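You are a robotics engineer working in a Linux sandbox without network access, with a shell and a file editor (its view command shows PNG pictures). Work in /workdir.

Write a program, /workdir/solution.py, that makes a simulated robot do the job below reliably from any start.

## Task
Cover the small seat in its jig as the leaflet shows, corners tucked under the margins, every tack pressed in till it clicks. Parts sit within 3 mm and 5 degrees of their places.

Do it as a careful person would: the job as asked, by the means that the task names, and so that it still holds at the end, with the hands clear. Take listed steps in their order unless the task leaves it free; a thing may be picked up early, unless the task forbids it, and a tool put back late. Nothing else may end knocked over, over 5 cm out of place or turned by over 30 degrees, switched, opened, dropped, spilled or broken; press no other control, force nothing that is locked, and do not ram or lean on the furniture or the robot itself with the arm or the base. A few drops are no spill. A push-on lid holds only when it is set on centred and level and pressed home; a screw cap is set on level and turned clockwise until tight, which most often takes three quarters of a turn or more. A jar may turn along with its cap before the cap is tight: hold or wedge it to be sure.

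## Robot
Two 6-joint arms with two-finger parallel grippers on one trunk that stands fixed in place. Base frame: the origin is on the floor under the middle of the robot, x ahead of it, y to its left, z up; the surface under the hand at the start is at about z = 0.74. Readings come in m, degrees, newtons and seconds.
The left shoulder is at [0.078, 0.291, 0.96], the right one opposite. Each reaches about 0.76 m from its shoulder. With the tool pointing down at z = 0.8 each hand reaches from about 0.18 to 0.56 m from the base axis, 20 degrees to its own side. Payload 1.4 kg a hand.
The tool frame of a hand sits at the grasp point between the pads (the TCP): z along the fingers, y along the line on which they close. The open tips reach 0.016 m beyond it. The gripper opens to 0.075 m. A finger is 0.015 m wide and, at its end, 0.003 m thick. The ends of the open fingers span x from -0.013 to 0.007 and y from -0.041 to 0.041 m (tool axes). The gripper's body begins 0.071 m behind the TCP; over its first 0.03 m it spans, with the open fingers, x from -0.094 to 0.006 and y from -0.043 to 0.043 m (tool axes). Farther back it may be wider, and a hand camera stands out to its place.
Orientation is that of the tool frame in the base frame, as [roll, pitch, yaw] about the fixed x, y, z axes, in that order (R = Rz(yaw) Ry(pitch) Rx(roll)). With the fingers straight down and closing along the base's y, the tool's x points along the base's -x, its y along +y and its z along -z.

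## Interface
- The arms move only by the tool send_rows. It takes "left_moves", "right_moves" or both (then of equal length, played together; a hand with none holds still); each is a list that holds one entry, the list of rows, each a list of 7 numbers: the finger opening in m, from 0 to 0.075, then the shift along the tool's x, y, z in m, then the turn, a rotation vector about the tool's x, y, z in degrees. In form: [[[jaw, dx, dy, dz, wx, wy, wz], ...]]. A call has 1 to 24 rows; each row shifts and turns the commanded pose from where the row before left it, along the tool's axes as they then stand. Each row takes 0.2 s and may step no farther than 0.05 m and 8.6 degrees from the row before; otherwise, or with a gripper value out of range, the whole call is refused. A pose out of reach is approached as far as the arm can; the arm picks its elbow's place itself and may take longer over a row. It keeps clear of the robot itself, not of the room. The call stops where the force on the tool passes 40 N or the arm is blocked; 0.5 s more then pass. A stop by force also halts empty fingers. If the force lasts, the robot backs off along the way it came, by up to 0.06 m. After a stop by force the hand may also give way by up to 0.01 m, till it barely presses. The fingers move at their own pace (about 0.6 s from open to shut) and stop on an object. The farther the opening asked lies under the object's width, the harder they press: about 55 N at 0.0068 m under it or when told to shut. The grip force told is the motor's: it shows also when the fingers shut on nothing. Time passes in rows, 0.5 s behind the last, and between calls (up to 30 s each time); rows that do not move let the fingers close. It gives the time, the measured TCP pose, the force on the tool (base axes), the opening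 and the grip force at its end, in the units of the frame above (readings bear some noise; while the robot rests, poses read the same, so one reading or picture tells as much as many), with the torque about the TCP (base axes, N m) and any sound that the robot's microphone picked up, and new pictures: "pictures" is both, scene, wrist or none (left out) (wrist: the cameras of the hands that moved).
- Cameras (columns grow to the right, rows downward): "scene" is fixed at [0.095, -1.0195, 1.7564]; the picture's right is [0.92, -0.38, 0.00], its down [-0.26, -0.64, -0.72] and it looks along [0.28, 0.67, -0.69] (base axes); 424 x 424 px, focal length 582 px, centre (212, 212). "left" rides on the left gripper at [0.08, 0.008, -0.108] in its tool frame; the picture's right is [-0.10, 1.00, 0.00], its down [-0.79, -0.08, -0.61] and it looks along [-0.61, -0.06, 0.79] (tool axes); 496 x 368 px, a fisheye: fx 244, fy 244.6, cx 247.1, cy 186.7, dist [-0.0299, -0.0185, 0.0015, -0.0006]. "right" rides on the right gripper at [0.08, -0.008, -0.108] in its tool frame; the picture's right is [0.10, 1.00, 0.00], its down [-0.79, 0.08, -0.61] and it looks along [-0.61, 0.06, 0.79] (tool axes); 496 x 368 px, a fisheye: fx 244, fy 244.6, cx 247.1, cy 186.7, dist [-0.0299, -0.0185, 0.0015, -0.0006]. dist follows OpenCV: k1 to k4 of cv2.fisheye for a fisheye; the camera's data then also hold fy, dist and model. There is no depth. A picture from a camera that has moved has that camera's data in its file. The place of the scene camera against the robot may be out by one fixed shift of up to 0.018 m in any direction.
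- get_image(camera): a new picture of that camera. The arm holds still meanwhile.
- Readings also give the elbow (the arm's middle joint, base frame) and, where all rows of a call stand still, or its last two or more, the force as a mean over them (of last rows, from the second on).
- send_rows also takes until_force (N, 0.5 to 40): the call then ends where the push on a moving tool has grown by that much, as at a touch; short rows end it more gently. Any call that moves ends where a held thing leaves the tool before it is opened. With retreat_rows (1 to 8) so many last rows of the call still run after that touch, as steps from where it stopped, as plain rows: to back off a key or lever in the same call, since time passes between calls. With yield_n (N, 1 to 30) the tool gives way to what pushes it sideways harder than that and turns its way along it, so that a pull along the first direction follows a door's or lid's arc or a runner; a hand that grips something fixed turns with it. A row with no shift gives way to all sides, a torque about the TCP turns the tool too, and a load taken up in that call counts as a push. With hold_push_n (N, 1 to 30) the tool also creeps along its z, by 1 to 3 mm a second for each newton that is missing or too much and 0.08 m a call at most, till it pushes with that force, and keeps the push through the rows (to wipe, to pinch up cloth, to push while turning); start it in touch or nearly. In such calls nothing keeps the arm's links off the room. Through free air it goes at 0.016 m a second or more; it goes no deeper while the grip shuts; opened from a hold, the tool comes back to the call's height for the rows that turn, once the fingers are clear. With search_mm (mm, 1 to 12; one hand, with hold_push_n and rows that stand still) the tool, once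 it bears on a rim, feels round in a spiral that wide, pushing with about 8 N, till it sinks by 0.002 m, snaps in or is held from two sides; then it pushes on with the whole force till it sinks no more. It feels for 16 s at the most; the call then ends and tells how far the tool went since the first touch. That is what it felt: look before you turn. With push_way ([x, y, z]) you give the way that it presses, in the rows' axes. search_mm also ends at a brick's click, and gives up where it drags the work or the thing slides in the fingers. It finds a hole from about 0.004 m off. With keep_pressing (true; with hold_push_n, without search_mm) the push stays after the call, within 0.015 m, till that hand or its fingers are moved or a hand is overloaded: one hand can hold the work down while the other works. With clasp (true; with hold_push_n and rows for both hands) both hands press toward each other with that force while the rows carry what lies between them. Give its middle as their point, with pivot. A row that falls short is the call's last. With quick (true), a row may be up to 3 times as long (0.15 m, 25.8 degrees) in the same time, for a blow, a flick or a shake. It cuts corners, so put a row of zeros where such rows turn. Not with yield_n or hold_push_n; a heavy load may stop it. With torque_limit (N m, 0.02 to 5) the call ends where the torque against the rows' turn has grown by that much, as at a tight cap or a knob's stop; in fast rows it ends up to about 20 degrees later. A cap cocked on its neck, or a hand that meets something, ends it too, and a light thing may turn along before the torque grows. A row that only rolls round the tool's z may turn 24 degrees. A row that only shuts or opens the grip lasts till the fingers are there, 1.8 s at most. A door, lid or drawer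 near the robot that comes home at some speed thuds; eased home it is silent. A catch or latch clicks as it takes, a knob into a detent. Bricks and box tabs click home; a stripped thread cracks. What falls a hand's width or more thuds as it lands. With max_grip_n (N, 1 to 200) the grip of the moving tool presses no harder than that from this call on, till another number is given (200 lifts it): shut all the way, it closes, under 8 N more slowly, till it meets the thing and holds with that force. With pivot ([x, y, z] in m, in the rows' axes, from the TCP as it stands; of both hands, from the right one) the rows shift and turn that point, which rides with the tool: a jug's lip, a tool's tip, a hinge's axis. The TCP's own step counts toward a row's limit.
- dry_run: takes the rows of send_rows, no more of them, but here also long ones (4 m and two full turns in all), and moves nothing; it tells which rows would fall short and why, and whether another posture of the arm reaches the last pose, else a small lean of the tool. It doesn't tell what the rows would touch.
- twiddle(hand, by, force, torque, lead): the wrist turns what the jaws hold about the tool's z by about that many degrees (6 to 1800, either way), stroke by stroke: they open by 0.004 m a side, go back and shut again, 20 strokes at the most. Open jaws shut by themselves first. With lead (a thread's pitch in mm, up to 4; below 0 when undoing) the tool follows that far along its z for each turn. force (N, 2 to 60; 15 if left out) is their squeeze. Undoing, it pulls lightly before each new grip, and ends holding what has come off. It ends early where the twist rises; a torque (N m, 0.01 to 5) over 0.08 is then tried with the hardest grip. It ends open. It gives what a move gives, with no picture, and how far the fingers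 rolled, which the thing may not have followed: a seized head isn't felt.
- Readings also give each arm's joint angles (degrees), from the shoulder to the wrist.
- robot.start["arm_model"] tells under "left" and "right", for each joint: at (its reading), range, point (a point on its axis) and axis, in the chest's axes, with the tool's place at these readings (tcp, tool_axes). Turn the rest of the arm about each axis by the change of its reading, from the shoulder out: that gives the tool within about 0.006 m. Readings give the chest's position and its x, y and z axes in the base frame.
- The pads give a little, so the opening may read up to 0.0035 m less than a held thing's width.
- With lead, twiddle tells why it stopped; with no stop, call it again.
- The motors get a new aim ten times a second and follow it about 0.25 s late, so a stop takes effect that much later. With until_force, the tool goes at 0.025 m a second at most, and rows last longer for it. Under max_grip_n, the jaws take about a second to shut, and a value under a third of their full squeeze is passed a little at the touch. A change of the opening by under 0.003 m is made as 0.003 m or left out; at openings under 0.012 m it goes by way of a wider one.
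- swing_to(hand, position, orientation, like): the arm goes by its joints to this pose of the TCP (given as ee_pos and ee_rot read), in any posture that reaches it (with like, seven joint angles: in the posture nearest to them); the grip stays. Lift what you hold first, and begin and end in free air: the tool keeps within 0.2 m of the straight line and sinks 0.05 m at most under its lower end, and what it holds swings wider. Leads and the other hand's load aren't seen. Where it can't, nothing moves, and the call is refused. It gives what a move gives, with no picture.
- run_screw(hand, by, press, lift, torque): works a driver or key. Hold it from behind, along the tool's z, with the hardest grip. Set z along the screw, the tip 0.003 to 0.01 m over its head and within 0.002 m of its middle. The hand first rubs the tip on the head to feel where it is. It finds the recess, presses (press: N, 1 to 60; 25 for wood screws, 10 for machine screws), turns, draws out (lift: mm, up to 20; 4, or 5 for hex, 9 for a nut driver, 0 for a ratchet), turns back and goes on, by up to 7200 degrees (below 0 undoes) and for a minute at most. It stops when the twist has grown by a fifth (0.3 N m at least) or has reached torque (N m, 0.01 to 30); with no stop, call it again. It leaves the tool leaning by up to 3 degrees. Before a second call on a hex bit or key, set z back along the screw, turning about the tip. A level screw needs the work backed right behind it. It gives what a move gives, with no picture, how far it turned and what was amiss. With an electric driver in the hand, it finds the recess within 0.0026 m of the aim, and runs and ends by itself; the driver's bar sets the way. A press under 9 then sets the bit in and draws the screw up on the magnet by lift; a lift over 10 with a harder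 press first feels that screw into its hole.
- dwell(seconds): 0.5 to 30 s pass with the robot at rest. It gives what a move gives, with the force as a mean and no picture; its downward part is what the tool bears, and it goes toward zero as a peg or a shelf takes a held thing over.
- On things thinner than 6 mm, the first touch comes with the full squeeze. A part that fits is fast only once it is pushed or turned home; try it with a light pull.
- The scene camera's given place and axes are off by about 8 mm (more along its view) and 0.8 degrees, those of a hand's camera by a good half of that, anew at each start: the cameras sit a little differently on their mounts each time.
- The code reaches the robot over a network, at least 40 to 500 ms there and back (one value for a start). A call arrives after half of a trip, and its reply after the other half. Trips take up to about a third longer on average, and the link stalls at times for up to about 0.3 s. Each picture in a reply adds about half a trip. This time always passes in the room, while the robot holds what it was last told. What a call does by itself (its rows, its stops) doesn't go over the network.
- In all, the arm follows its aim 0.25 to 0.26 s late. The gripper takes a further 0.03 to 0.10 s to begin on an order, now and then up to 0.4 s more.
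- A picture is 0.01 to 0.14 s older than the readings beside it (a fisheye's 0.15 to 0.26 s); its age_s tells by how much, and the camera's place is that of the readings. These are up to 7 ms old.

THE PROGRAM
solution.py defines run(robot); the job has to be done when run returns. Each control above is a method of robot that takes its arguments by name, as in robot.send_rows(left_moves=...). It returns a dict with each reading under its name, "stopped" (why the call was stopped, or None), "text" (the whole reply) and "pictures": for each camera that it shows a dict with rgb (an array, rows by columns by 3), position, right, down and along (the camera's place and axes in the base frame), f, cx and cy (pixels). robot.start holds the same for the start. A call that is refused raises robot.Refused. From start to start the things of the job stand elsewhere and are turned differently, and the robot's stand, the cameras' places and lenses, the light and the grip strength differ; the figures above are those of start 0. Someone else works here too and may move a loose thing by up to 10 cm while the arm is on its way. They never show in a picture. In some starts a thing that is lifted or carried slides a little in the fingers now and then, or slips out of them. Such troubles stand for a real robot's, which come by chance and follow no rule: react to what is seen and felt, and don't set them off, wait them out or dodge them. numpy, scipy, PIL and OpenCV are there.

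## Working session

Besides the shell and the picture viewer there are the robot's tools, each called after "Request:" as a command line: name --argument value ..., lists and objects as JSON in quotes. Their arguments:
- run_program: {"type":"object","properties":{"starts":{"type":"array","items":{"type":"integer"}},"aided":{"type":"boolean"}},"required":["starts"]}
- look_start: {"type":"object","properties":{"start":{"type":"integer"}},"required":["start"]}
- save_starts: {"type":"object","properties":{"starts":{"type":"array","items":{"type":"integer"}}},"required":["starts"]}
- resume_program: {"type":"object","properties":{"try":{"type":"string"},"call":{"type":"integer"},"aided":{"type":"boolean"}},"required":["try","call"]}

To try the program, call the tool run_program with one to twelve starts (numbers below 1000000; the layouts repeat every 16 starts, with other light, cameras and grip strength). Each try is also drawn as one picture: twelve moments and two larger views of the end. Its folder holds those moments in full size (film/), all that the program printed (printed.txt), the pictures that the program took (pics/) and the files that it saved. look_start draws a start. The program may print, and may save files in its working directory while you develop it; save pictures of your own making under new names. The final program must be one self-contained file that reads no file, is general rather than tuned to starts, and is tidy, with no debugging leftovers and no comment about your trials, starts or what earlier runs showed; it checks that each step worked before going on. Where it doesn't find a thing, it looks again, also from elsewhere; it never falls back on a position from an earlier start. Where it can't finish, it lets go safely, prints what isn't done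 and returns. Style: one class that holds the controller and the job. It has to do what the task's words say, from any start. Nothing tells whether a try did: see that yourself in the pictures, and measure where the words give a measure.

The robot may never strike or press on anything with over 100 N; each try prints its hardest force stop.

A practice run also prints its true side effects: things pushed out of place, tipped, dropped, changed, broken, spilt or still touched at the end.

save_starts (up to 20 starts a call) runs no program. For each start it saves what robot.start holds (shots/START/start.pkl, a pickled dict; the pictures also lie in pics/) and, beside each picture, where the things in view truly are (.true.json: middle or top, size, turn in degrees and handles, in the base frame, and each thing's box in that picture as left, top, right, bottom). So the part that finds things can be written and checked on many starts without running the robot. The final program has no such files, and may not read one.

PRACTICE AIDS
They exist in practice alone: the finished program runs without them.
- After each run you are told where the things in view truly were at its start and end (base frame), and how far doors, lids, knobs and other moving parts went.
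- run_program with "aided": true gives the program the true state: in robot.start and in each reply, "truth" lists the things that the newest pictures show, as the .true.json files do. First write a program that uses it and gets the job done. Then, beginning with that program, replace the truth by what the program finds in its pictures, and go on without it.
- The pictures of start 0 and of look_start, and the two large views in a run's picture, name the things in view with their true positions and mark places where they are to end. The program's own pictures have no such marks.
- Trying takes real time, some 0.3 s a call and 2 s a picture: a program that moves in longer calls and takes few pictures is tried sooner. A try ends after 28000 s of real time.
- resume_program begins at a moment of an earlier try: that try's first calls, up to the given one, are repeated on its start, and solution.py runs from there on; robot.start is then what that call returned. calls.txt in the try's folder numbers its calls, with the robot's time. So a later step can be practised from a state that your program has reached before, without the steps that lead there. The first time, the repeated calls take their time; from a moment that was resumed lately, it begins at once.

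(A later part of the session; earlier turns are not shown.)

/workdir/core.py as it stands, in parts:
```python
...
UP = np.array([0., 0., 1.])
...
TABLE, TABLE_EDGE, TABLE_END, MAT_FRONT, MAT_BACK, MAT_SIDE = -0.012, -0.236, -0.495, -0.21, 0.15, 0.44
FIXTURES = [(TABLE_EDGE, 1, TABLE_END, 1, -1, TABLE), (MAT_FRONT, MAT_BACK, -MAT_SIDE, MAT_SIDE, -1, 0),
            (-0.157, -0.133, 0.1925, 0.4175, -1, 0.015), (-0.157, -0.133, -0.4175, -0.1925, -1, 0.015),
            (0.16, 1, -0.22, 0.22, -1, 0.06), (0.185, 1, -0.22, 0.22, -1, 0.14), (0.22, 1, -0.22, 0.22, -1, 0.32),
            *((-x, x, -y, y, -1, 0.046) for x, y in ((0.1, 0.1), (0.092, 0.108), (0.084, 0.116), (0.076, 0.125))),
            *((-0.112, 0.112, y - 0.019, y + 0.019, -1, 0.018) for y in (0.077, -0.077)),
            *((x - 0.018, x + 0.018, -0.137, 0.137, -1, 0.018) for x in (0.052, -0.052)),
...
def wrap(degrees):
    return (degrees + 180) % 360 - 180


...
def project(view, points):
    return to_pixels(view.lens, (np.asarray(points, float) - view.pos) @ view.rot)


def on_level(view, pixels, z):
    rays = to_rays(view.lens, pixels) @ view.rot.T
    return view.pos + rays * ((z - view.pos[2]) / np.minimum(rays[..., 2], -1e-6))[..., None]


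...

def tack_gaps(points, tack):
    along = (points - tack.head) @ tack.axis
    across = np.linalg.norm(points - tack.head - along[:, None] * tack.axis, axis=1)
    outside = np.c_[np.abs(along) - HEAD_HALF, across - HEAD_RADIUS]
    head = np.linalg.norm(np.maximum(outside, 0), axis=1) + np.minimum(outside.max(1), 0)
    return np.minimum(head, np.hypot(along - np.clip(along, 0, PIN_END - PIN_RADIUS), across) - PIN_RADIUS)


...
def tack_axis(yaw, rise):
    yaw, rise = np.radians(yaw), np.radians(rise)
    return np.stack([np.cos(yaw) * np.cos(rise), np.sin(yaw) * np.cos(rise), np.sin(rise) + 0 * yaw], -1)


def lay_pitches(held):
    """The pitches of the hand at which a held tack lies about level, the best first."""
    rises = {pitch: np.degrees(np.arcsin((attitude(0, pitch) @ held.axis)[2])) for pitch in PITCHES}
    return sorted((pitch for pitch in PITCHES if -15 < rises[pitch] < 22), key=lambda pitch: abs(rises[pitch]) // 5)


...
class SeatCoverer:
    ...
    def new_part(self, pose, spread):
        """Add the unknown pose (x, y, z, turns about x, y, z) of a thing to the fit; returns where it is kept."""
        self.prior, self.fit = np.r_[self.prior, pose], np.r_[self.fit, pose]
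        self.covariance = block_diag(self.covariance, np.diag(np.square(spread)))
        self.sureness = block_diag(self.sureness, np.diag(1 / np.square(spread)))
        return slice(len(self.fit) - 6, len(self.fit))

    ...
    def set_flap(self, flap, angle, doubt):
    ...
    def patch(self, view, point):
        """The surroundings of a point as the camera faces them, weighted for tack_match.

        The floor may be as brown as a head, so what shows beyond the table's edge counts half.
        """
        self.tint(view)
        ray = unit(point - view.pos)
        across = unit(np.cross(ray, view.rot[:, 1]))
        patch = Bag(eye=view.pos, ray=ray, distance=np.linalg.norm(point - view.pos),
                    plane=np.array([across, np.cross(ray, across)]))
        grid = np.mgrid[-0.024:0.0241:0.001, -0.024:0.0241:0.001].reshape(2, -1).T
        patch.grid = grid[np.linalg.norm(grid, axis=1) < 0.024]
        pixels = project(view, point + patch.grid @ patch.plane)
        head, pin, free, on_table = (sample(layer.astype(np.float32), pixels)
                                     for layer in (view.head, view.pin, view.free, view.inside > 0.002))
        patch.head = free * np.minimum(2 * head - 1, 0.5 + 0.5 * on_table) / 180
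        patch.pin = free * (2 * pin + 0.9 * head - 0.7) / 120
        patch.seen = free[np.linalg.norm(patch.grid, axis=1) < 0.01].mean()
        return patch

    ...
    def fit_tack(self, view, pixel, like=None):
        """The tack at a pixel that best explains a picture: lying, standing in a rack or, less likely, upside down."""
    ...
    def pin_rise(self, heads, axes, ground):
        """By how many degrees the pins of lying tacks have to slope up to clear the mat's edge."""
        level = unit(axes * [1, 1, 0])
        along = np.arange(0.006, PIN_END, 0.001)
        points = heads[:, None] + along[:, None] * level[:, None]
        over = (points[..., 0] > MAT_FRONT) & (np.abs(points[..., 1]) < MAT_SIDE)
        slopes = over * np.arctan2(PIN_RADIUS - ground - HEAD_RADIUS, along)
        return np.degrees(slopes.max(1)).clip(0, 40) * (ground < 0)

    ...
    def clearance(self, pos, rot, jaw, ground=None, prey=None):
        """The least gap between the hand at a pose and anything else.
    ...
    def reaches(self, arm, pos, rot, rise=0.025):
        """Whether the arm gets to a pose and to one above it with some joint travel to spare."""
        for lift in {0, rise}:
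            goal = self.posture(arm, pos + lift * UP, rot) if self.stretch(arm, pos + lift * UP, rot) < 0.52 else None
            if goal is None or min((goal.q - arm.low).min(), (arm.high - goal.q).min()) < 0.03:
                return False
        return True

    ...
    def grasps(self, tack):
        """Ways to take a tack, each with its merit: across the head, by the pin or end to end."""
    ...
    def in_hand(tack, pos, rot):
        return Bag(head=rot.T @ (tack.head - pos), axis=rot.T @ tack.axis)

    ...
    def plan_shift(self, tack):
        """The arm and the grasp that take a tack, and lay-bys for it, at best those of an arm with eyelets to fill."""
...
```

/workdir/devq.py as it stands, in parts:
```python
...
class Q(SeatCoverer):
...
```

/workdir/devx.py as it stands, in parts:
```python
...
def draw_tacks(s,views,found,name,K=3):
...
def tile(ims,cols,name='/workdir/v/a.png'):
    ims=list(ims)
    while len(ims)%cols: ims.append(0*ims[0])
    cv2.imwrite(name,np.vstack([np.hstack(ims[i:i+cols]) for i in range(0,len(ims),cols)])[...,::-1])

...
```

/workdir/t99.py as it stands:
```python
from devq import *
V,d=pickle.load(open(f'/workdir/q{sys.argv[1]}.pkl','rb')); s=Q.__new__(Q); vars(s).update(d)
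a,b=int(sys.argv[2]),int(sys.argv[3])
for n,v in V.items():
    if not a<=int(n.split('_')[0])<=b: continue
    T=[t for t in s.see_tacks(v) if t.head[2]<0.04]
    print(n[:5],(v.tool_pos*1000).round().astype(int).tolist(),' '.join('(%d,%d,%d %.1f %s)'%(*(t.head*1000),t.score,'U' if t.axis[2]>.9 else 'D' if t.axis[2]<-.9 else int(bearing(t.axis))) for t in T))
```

View /workdir/v/a.png

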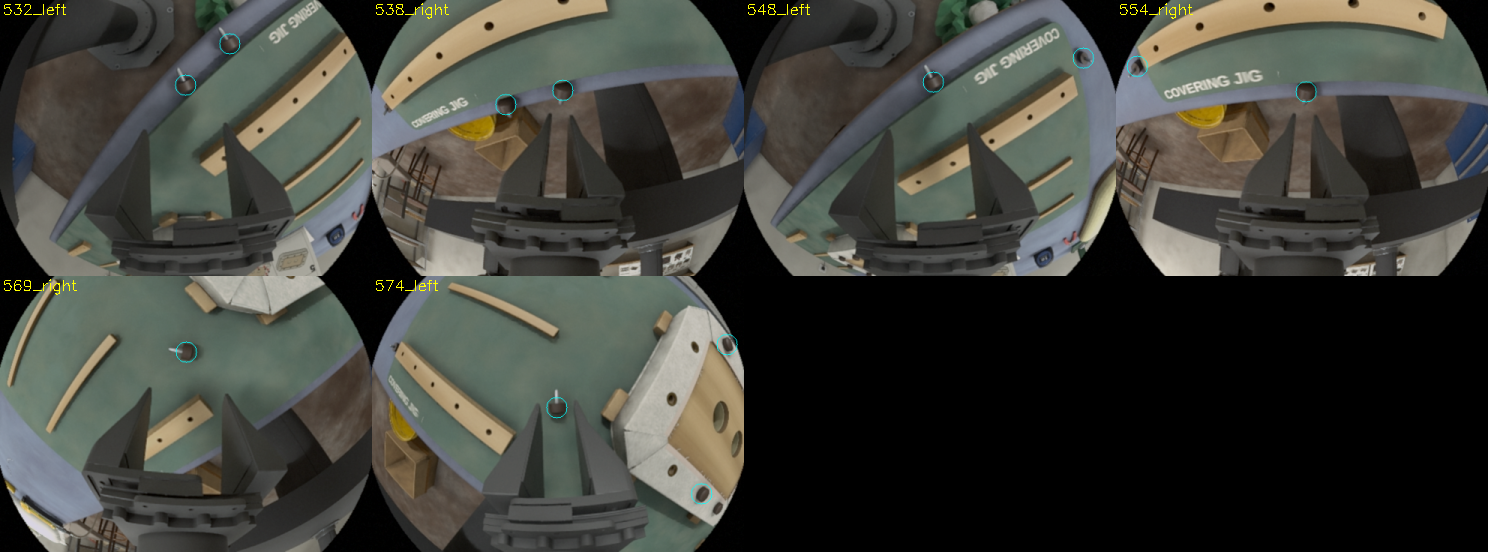

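```bash
cd /workdir && cat runs/064_start227/pics/538_right.json; echo; python t99.py 259 225 870 | awk '{print}' | head -n 95
```

```text
{"position": [0.3702, 0.081, 0.8716], "right": [-0.3292, -0.9424, -0.059], "down": [-0.5794, 0.1522, 0.8007], "along": [-0.7456, 0.2978, -0.5961], "f": 244.0, "cx": 247.1, "cy": 186.7, "fy": 244.6, "dist": [-0.0299, -0.0185, 0.0015, -0.0006], "model": "fisheye", "age_s": 0.194}
226_l [-125, 433, 103] (-219,290,-4 1.4 175) (-218,234,-4 1.6 156) (-154,460,-8 0.9 U)
230_r [-151, 17, 56] (-129,-6,8 1.2 98) (-173,-34,8 1.0 -131)
234_r [-128, -8, 41] (-172,-34,8 1.2 -132) (-130,-6,8 1.0 98)
248_r [-156, 60, 55] (-174,-34,8 0.7 -124) (-163,31,8 1.2 -53)
251_r [-166, 39, 44] (-162,30,8 0.9 -55)
261_r [23, -101, 119] 
271_r [30, -99, 87] (139,-75,8 1.4 3) (135,-96,8 1.4 0)
276_r [32, -100, 88] (123,-92,8 1.5 -5) (143,-76,8 1.4 3)
278_r [-152, -12, 55] (-139,-184,8 1.1 86) (-173,-33,8 1.4 -127) (-219,242,-4 1.2 154)
281_r [-174, -34, 41] (-138,-185,8 1.1 87) (-172,-34,8 1.5 -128)
295_r [-167, 1, 54] (-163,-30,8 1.1 -47)
298_r [-167, -24, 41] (-139,-184,8 1.2 90) (-232,-279,-8 1.2 U) (-162,-30,8 0.9 -48)
307_r [70, -60, 118] 
318_r [76, -59, 92] 
323_r [76, -59, 92] 
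325_r [-112, -176, 53] (-179,-328,8 1.4 165) (-139,-185,8 1.2 90) (-117,-453,-4 1.5 130)
328_r [-137, -167, 43] (-231,-273,-4 0.9 -158) (-139,-184,8 1.0 88) (-166,-116,8 1.5 98)
342_r [-162, -59, 54] (-163,-87,8 1.1 -52)
346_r [-165, -80, 43] (-178,-330,8 1.3 158) (-231,-274,-4 1.0 -108) (-162,-88,8 1.0 -55)
354_r [-37, -101, 118] 
365_r [-29, -99, 94] 
371_r [-29, -100, 89] 
373_r [-204, -279, 40] (-229,-274,-8 1.2 U)
375_r [-213, -252, 37] (-230,-273,-8 1.2 U) (-122,-432,8 1.1 126) (-178,-327,8 1.6 165)
380_r [-231, -275, 35] (-231,-274,-8 1.0 U)
394_r [-164, -59, 52] (-155,-89,8 1.1 -67)
398_r [-159, -83, 41] (-155,-90,8 0.9 -68)
406_r [71, 1, 115] 
415_r [77, 3, 92] 
422_r [77, 0, 92] 
424_r [-151, -333, 54] (-178,-326,8 1.2 163) (-147,-474,-4 1.2 51)
427_r [-181, -326, 43] (-178,-326,8 1.4 162) (-144,-478,-4 0.7 -127) (-163,-329,8 1.3 154) (-65,-388,8 1.3 -11) (-70,-325,8 1.4 -3) (-50,-329,8 1.4 14) (-35,-328,8 1.1 -35)
441_r [-123, -174, 54] (-116,-454,-4 1.5 123)
445_r [-94, -448, 55] (-121,-433,8 1.3 126) (-147,-473,-4 1.1 53)
447_r [-122, -430, 39] (-122,-433,8 1.4 124)
463_r [-159, -59, 55] (-162,-86,8 1.1 -53)
465_r [-166, -82, 41] (-161,-87,8 0.9 -55)
472_r [-79, -60, 120] 
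479_r [-71, -58, 96] 
485_r [-64, -57, 101] 
487_r [-113, -487, 47] (-147,-473,-4 0.9 53)
491_r [-153, -478, 26] (-147,-473,-4 0.8 52)
502_r [81, 59, 133] 
512_r [78, 61, 94] 
518_r [77, 59, 80] 
522_l [-198, 218, 45] (-218,291,-4 1.3 168) (-218,236,-4 1.4 157)
527_r [-229, 243, 34] (-222,237,-4 1.1 157) (-222,292,-4 1.1 162)
538_l [-196, 272, 44] (-218,290,-4 1.4 168) (-224,224,-4 1.0 -95)
543_r [-235, 295, 30] (-154,460,-4 1.0 -31) (-225,224,-4 1.0 -105) (-223,291,-4 1.0 175)
554_r [-103, 204, 58] (-104,183,8 1.2 25)
559_l [-109, 180, 44] (-104,183,8 1.0 26)
569_l [26, 108, 118] 
581_l [31, 105, 95] 
585_l [28, 107, 76] 
587_l [-120, 456, 42] (-154,459,-8 1.1 U)
589_l [-134, 483, 38] (-154,460,-8 1.0 U)
592_l [-154, 463, 35] (-154,459,-8 1.0 U)
605_l [-157, 59, 58] (-154,86,8 1.1 36)
609_l [-161, 83, 39] (-225,227,-4 1.4 -98) (-155,88,8 1.0 35)
617_l [-31, 109, 124] 
628_l [-26, 104, 100] 
633_l [-28, 104, 99] 
635_l [-234, 201, 46] (-224,225,-4 0.9 -100)
637_l [-226, 209, 33] (-224,224,-4 0.9 -99)
651_l [-171, 66, 59] (-159,89,8 1.2 35)
653_l [-162, 88, 42] (-158,90,8 1.0 34)
661_l [-77, 67, 126] 
674_l [-73, 65, 96] 
680_l [-73, 63, 89] 
684_r [-16, 49, 100] 
688_r [-42, 32, 100] 
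692_r [-16, -5, 99] 
696_r [-127, -79, 103] 
698_r [-123, -268, 105] 
700_r [-124, -445, 106] 
702_r [4, -404, 122] 
704_r [22, -204, 101] 
706_r [-3, -26, 100] 
708_r [-133, 103, 105] 
713_l [-129, 259, 100] 
715_l [-124, 434, 100] 
717_l [48, 429, 94] 
720_l [3, 209, 110] 
723_r [-10, 48, 105] 
726_l [-89, 572, 110] 
728_l [-128, 93, 104] 
730_l [-129, 269, 103] 
732_l [-129, 447, 107] 
734_l [28, 435, 105] (239,465,-4 0.9 5) (152,479,-4 1.3 50)
736_l [24, 232, 103] 
739_r [-7, 52, 105] 
742_l [-92, 583, 111] 
746_r [-121, -92, 107] 
748_r [-126, -278, 106] 
750_r [-132, -454, 106] 
```

```bash
cd /workdir && cat > t100.py <<'EOF'
from devq import *
def load(n):
    V,d=pickle.load(open(f'q{n}.pkl','rb')); s=Q.__new__(Q); vars(s).update(d)
    s.boxes={'fixtures':FIXTURES}; s.ply.covered=True
    for f in s.margins: s.set_flap(f,91.3,1.5); s.boxes.pop(f.name)
    s.ply.part=s.new_part(np.r_[0,0,0.043,0,0,0],[1e-3]*6)
    s.note=lambda *a: print('   ',a[0].side,a[1:])
    return s,V
if __name__=='__main__':
    s,V=load(227)
    for head,yaw,rise in [((-0.2185,0.236,-0.004),158,0),((-0.218,0.291,-0.004),168,0)]:
        t=Bag(head=np.array(head),axis=tack_axis(yaw,rise),ground=TABLE,tries=1,score=1); s.tacks=[t]
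        print(head,yaw,rise)
        for g in sorted(s.grasps(t),key=lambda g:-g.merit):
            ok=[a.side for a in s.arms.values() if s.reaches(a,g.pos,g.rot,0.032)]
            if ok: print('  ',g.kind,round(wrap(g.yaw)),g.pitch,g.jaw,round(g.merit,1),((g.pos-t.head)*1000).round(),ok,lay_pitches(s.in_hand(t,g.pos,g.rot))[:2],round(s.clearance(g.pos+0.026*UP,g.rot,g.jaw)*1000,1))
        try: s.plan_shift(t)
        except Trouble as e: print(e)
EOF
python t100.py | cut -c1-120 | awk 'NR<=45 || /shift/ || /^\(/'
```

```text
(-0.2185, 0.236, -0.004) 158 0
   pin 158 15 0.014 2.4 [-10.   4.  12.] ['right'] [15, 0] 16.2
   pin 158 15 0.014 2.4 [-13.   5.  12.] ['right'] [15, 0] 17.4
   pin 158 15 0.009 2.3 [-13.   5.  12.] ['right'] [15, 0] 16.8
   pin 158 15 0.009 2.3 [-10.   4.  12.] ['right'] [15, 0] 15.6
   pin 158 30 0.014 2.2 [-11.   4.  11.] ['right'] [30, 15] 17.7
   pin 158 30 0.009 2.1 [-11.   4.  11.] ['right'] [30, 15] 17.2
   pin 158 40 0.014 2.0 [-10.   4.  10.] ['right'] [40, 47] 18.5
   pin 158 30 0.014 1.9 [-8.  3. 11.] ['right'] [30, 15] 16.2
   pin 158 40 0.009 1.4 [-10.   4.  10.] ['right'] [40, 47] 18.0
   pin 158 47 0.014 1.1 [-9.  4. 10.] ['right'] [47, 40] 19.0
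   pin 158 40 0.014 1.1 [-7.  3. 10.] ['right'] [40, 47] 16.8
   pin 158 47 0.009 0.8 [-9.  4. 10.] ['right'] [47, 40] 18.5
   pin 158 30 0.009 0.8 [-8.  3. 11.] ['right'] [30, 15] 15.6
   pin 158 15 0.014 0.7 [-7.  3. 12.] ['right'] [15, 0] 15.6
   pin -22 0 0.014 0.6 [-19.   7.  12.] ['left', 'right'] [0, 15] 18.4
   pin 158 47 0.014 0.2 [-6.  2. 10.] ['right'] [47, 40] 17.2
   head 158 0 0.022 0.1 [-3. -4. 10.] ['right'] [0, 15] 11.8
   pin -22 0 0.014 -0.0 [-16.   6.  12.] ['left', 'right'] [0, 15] 17.2
   pin 158 0 0.014 -0.0 [-9.  4. 12.] ['right'] [0, 15] 6.7
   pin 158 0 0.009 -0.1 [-9.  4. 12.] ['right'] [0, 15] 6.7
   head 158 15 0.022 -0.2 [ 0. -2. 10.] ['right'] [15, 0] 13.9
   head 158 15 0.022 -0.3 [-0. -4. 10.] ['right'] [15, 0] 13.4
   head 158 0 0.022 -0.3 [-2. -3. 10.] ['right'] [0, 15] 12.3
   head 158 15 0.022 -0.4 [-1. -5. 10.] ['right'] [15, 0] 12.9
   pin 158 30 0.014 -0.4 [-6.  2. 11.] ['right'] [30, 15] 15.1
   pin 158 40 0.009 -0.6 [-7.  3. 10.] ['right'] [40, 47] 16.2
   pin 158 15 0.009 -0.7 [-7.  3. 12.] ['right'] [15, 0] 15.0
   head 158 0 0.022 -0.8 [-2. -1. 10.] ['right'] [0, 15] 12.8
   head 158 15 0.022 -0.9 [ 1. -0. 10.] ['right'] [15, 0] 14.8
   pin -22 0 0.014 -0.9 [-13.   5.  12.] ['left', 'right'] [0, 15] 15.8
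   pin 158 40 0.014 -1.0 [-4.  2. 10.] ['right'] [40, 47] 15.5
   pin 158 0 0.014 -1.1 [-12.   5.  12.] ['right'] [0, 15] 4.4
   pin -22 -15 0.014 -1.1 [-11.   4.  12.] ['left', 'right'] [-15, 0] 15.9
   head 158 30 0.022 -1.2 [ 1. -6. 10.] ['right'] [30, 15] 12.9
   pin 158 0 0.009 -1.2 [-12.   5.  12.] ['right'] [0, 15] 4.4
   pin -22 -15 0.014 -1.2 [-17.   7.  12.] ['left', 'right'] [-15, 0] 17.9
   pin -22 -15 0.014 -1.2 [-14.   6.  12.] ['left', 'right'] [-15, 0] 16.7
   pin 158 30 0.009 -1.2 [-6.  2. 11.] ['right'] [30, 15] 14.5
   pin 158 47 0.014 -1.3 [-3.  1. 10.] ['right'] [47, 40] 15.8
   head 158 40 0.022 -1.4 [ 2. -6.  9.] ['right'] [40, 47] 12.9
   pin -22 0 0.009 -1.4 [-16.   6.  12.] ['left', 'right'] [0, 15] 16.6
   pin -22 0 0.009 -1.4 [-19.   7.  12.] ['left', 'right'] [0, 15] 17.8
   pin 158 40 0.009 -1.4 [-4.  2. 10.] ['right'] [40, 47] 14.9
   head 158 0 0.022 -1.5 [-1.  0. 10.] ['right'] [0, 15] 13.5
    right ('shift', 'pin', 158, 15, 2.4, 'left')
(-0.218, 0.291, -0.004) 168 0
    right ('shift', 'pin', 168, 15, 2.4, 'left')
```

```bash
cd /workdir && cat dev_full.py; cat o.sh; cat > t101.py <<'EOF'
from t100 import *
T={236:np.array([-0.225,0.239,-0.004]),291:np.array([-0.225,0.292,-0.004])}
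ims=[]
for n,names in ((227,['532_left','538_right','548_left','554_right']),(259,['522_left','527_right','538_left','543_right'])):
    s,V=load(n)
    for name in names:
        v=V[name]; vars(v).pop('head',None)
        for k,c in T.items():
            if k==236 and name[:3] not in('532','538','522','527') or (n,name,k)==(259,'538_left',236): continue
            ax=tack_axis({236:158,291:168}[k],0); like=Bag(head=c-0.007*ax,axis=ax,ground=TABLE)
            t=s.fit_tack(v,project(v,like.head),like=like); print(n,name,k,round(t.score,2),((t.head-like.head)*1000).round(1))
            if 'right' in name: draw_tacks(s,[v],[[t]],'v/b.png',K=4); ims.append(cv2.imread('v/b.png')[:,:244,::-1])
tile(ims,6)
EOF
python t101.py
```

```text
import sys; sys.path.insert(0,'/workdir')
from devx import *
import time
class Y(X):
    def prepare(s): X.prepare(s); s.slabs(); s.save('folded')
    def centre_seat(s): s.save('tacked'); X.centre_seat(s)
def job(r):
    s=Y(r); VERB[0]=0
    try: s.run()
    finally: say(s.holes,'cpu',round(time.process_time()),'t',s.reply['time_s']); s.save('end')
def run(robot): main(robot,job)
#!/bin/bash
# show out.txt of a run
for d in runs/$1*; do echo "== $d"; cat $d/out.txt | grep -v '^  File\|^    [a-z~^]\|^Trace\|^ *[~^]*$' | sed 's/drilled s/ply/; s/firm foam/foam/; s/\.0,/,/g; s/\.0\]/]/g; s/  */ /g' | cut -c1-${2:-200} | sed -n "${3:-1,400}p"; done
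227 532_left 236 1.4 [ 0. -0.  0.]
227 532_left 291 1.26 [-0.6  0.7  0. ]
227 538_right 236 1.16 [-4.  1.  0.]
227 538_right 291 1.21 [-4.1  1.5  0. ]
227 548_left 291 1.42 [-0.5 -0.   0. ]
227 554_right 291 1.02 [-5.   0.6  0. ]
259 522_left 236 1.37 [ 0.4 -0.   0. ]
259 522_left 291 1.28 [-0.1  0.5  0. ]
259 527_right 236 1.07 [-4.1  1.6  0. ]
259 527_right 291 1.12 [-4.6  2.2  0. ]
259 538_left 291 1.42 [-0.6 -0.   0. ]
259 543_right 291 0.96 [-5.4  0.9  0. ]
```

View /workdir/v/a.png

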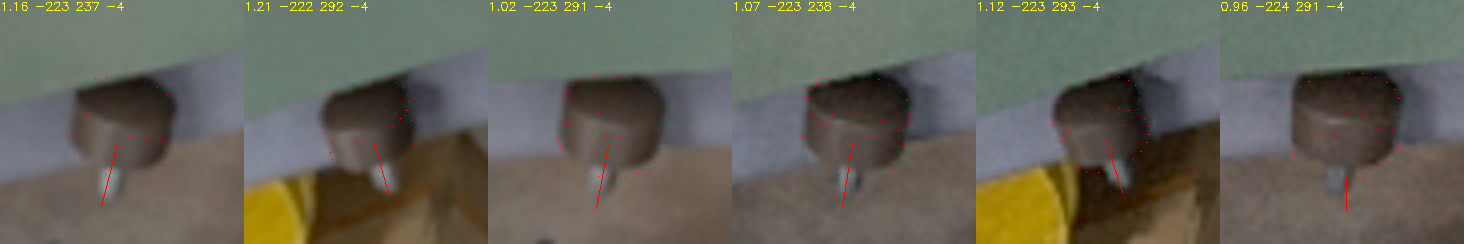

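```bash
cd /workdir && python - <<'EOF'
s=open('core.py').read()
def rep(a,b):
    global s
    assert s.count(a)==1,a
    s=s.replace(a,b)
rep('''        patch.head = free * np.minimum(2 * head - 1, 0.5 + 0.5 * on_table) / 180
''','''        hidden = (point[2] < 0) & over_mat(on_level(view, pixels, 0.), 0.001) & ~over_mat(on_level(view, pixels, TABLE))
        patch.head = free * np.clip(2 * head - 1, hidden - 1., 0.5 + 0.5 * on_table) / 180
''')
rep('''        The floor may be as brown as a head, so what shows beyond the table's edge counts half.
''','''        The floor may be as brown as a head, so what shows beyond the table's edge counts half. The mat's edge may hide
        part of a head that lies beside it.
''')
rep('''        over = (points[..., 0] > MAT_FRONT) & (np.abs(points[..., 1]) < MAT_SIDE)
        slopes = over * np.arctan2(''','''        slopes = over_mat(points) * np.arctan2(''')
rep('''def tack_gaps(points, tack):''','''def over_mat(points, margin=0.):
    return (points[..., 0] > MAT_FRONT - margin) & (np.abs(points[..., 1]) < MAT_SIDE + margin)


def tack_gaps(points, tack):''')
open('core.py','w').write(s)
EOF
python t101.py; python t91.py | tail -n 1
```

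```text
227 532_left 236 1.4 [ 0. -0.  0.]
227 532_left 291 1.26 [-0.6  0.7  0. ]
227 538_right 236 1.18 [-3.3  0.8  0. ]
227 538_right 291 1.27 [-3.  1.  0.]
227 548_left 291 1.42 [-0.5 -0.   0. ]
227 554_right 291 1.04 [-4.4  0.6  0. ]
259 522_left 236 1.37 [ 0.4 -0.   0. ]
259 522_left 291 1.28 [-0.1  0.5  0. ]
259 527_right 236 1.09 [-3.8  1.5  0. ]
259 527_right 291 1.16 [-3.5  2.   0. ]
259 538_left 291 1.42 [-0.6 -0.   0. ]
259 543_right 291 0.97 [-4.9  1.   0. ]
[((False, False, 'off'), 2), ((False, False, 'ok'), 20), ((False, True, 'miss'), 3), ((False, True, 'off'), 1), ((False, True, 'ok'), 8), ((False, True, 'wrongkind'), 2), ((True, False, 'off'), 1), ((True, False, 'ok'), 45), ((True, True, 'ok'), 17), ((True, True, 'wrongkind'), 1)] err 1.22 score [1.   1.17 1.27]
```

View /workdir/v/a.png

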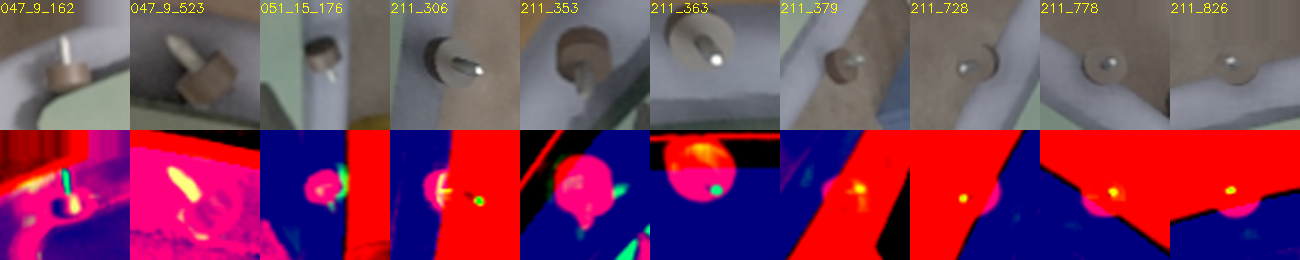

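```bash
cd /workdir && cat > t101.py <<'EOF'
from t100 import *
T={236:np.array([-0.225,0.239,-0.004]),291:np.array([-0.225,0.292,-0.004])}
ims=[]
for n,names in ((227,['532_left','538_right','548_left','554_right']),(259,['522_left','527_right','538_left','543_right'])):
    s,V=load(n)
    for name in names:
        v=V[name]; vars(v).pop('head',None)
        for k,c in T.items():
            if k==236 and name[:3] not in('532','538','522','527') or (n,name,k)==(259,'538_left',236): continue
            ax=tack_axis({236:158,291:168}[k],0); like=Bag(head=c-0.007*ax,axis=ax,ground=TABLE)
            t=s.fit_tack(v,project(v,like.head),like=like); print(n,name,len(v.marks),k,round(t.score,2),((t.head-like.head)*1000).round(1))
            if 'right' in name:
                c=project(v,like.head); r=26;K=4.5; W=int((2*r+1)*K); g=lambda im:cv2.resize(cv2.getRectSubPix(im.astype(np.float32),(2*r+1,2*r+1),tuple(map(float,c))),(W,W),interpolation=cv2.INTER_CUBIC)
                a=(255*(g(v.rgb)/220).clip(0,1)**0.6).astype(np.uint8); b=(255*np.dstack([g(v.head),g(v.pin),0.5*g(v.inside>0.002)]).clip(0,1)).astype(np.uint8)
                f=lambda P:((project(v,P)-c+r+0.5)*K-0.5).round().astype(np.int32); y=np.linspace(-0.03,0.03,9)+like.head[1]
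                cv2.polylines(a,[f(np.c_[0*y+MAT_FRONT,y,0*y]),f(np.c_[0*y-0.2378,y,0*y+TABLE]),f(like.head+np.outer([0.004,0.018],ax))],False,(255,255,0))
                ims.append(np.vstack([a,b]))
tile(ims,6)
EOF
python t101.py
```

```text
227 532_left 4 236 1.4 [ 0. -0.  0.]
227 532_left 4 291 1.26 [-0.6  0.7  0. ]
227 538_right 4 236 1.18 [-3.3  0.8  0. ]
227 538_right 4 291 1.27 [-3.  1.  0.]
227 548_left 5 291 1.42 [-0.5 -0.   0. ]
227 554_right 3 291 1.04 [-4.4  0.6  0. ]
259 522_left 4 236 1.37 [ 0.4 -0.   0. ]
259 522_left 4 291 1.28 [-0.1  0.5  0. ]
259 527_right 4 236 1.09 [-3.8  1.5  0. ]
259 527_right 4 291 1.16 [-3.5  2.   0. ]
259 538_left 4 291 1.42 [-0.6 -0.   0. ]
259 543_right 2 291 0.97 [-4.9  1.   0. ]
```

View /workdir/v/a.png

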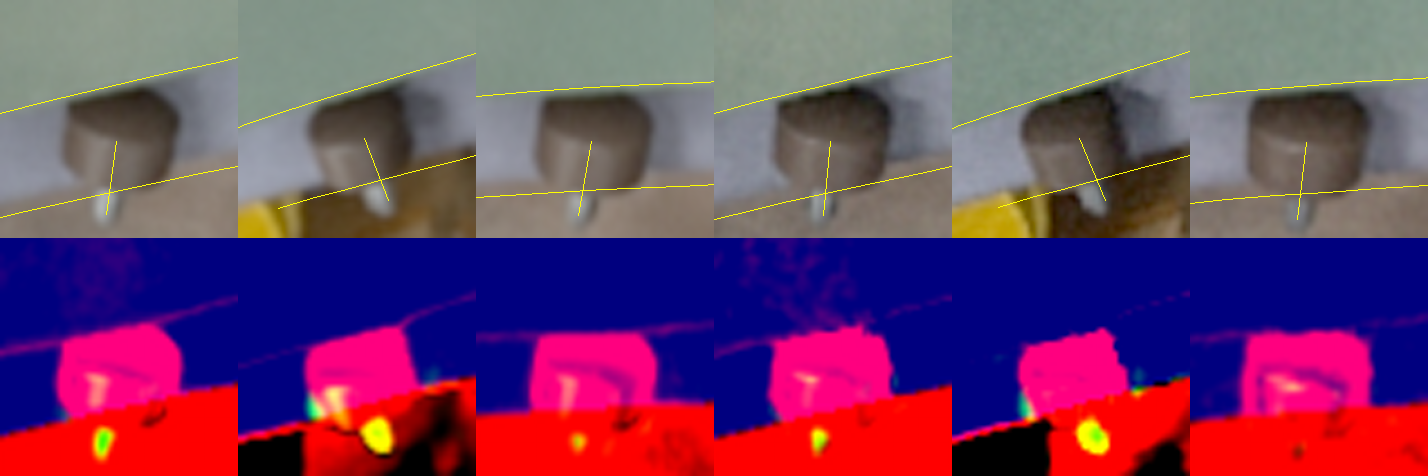

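```bash
cd /workdir && ls | head -100 && wc -l core.py solution.py && cat build.py
```

```text
__pycache__
a1.txt
a2.txt
a3.txt
alltacks.pkl
alt
alt2
build.py
cal1.py
cal2.py
ck.txt
core.py
dbg.py
dbg2.py
dev.py
dev_c.py
dev_full.py
dev_slab.py
devq.py
devx.py
ds
edge.pkl
endtile.png
endtile.py
final_v1.py
final_v2.py
final_v3.py
final_v4.py
final_v5.py
jl.py
kin.py
lg.py
lg2.py
lies_new.txt
mk.py
mont.py
o.sh
old_core1.py
old_core10.py
old_core11.py
old_core12.py
old_core13.py
old_core14.py
old_core15.py
old_core2.py
old_core3.py
old_core4.py
old_core5.py
old_core6.py
old_core7.py
old_core8.py
old_core9.py
phantoms.pkl
pics
pv.py
q211.pkl
q227.pkl
q235.pkl
q259.pkl
reach.py
runs
shots
so.sh
solution.py
start0
t1.py
t10.py
t100.py
t101.py
t11.py
t12.py
t13.py
t14.py
t15.py
t16.py
t17.py
t18.py
t19.py
t2.py
t20.py
t21.py
t22.py
t23.py
t24.py
t25.py
t26.py
t27.py
t28.py
t29.py
t3.py
t30.py
t31.py
t32.py
t33.py
t34.py
t35.py
t36.py
t37.py
t38.py
t39.py
  2022 core.py
  2003 solution.py
  4025 total
"core.py -> solution.py without the notes"
import re,ast,sys
s=open('/workdir/core.py').read()
s=s.replace("    def note(self, *what):\n        pass\n\n","")
s=''.join(l for l in s.splitlines(True) if not l.lstrip().startswith('self.note('))
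head='''"""Cover a small seat: foam and ply into the linen, corners in, margins over them, ten tacks pressed till they click.

The arms' readings are too coarse for this job. So the hand cameras keep measuring the arms' errors against the holes
of the jig and the parts, and every move is planned in the jig's frame with these errors taken out.
"""
'''
s=head+s+'''

def run(robot):
    SeatCoverer(robot).run()
'''
ast.parse(s); assert '.note(' not in s
open(sys.argv[1] if len(sys.argv)>1 else '/workdir/solution.py','w').write(s); print(len(s.splitlines()),'lines')
```

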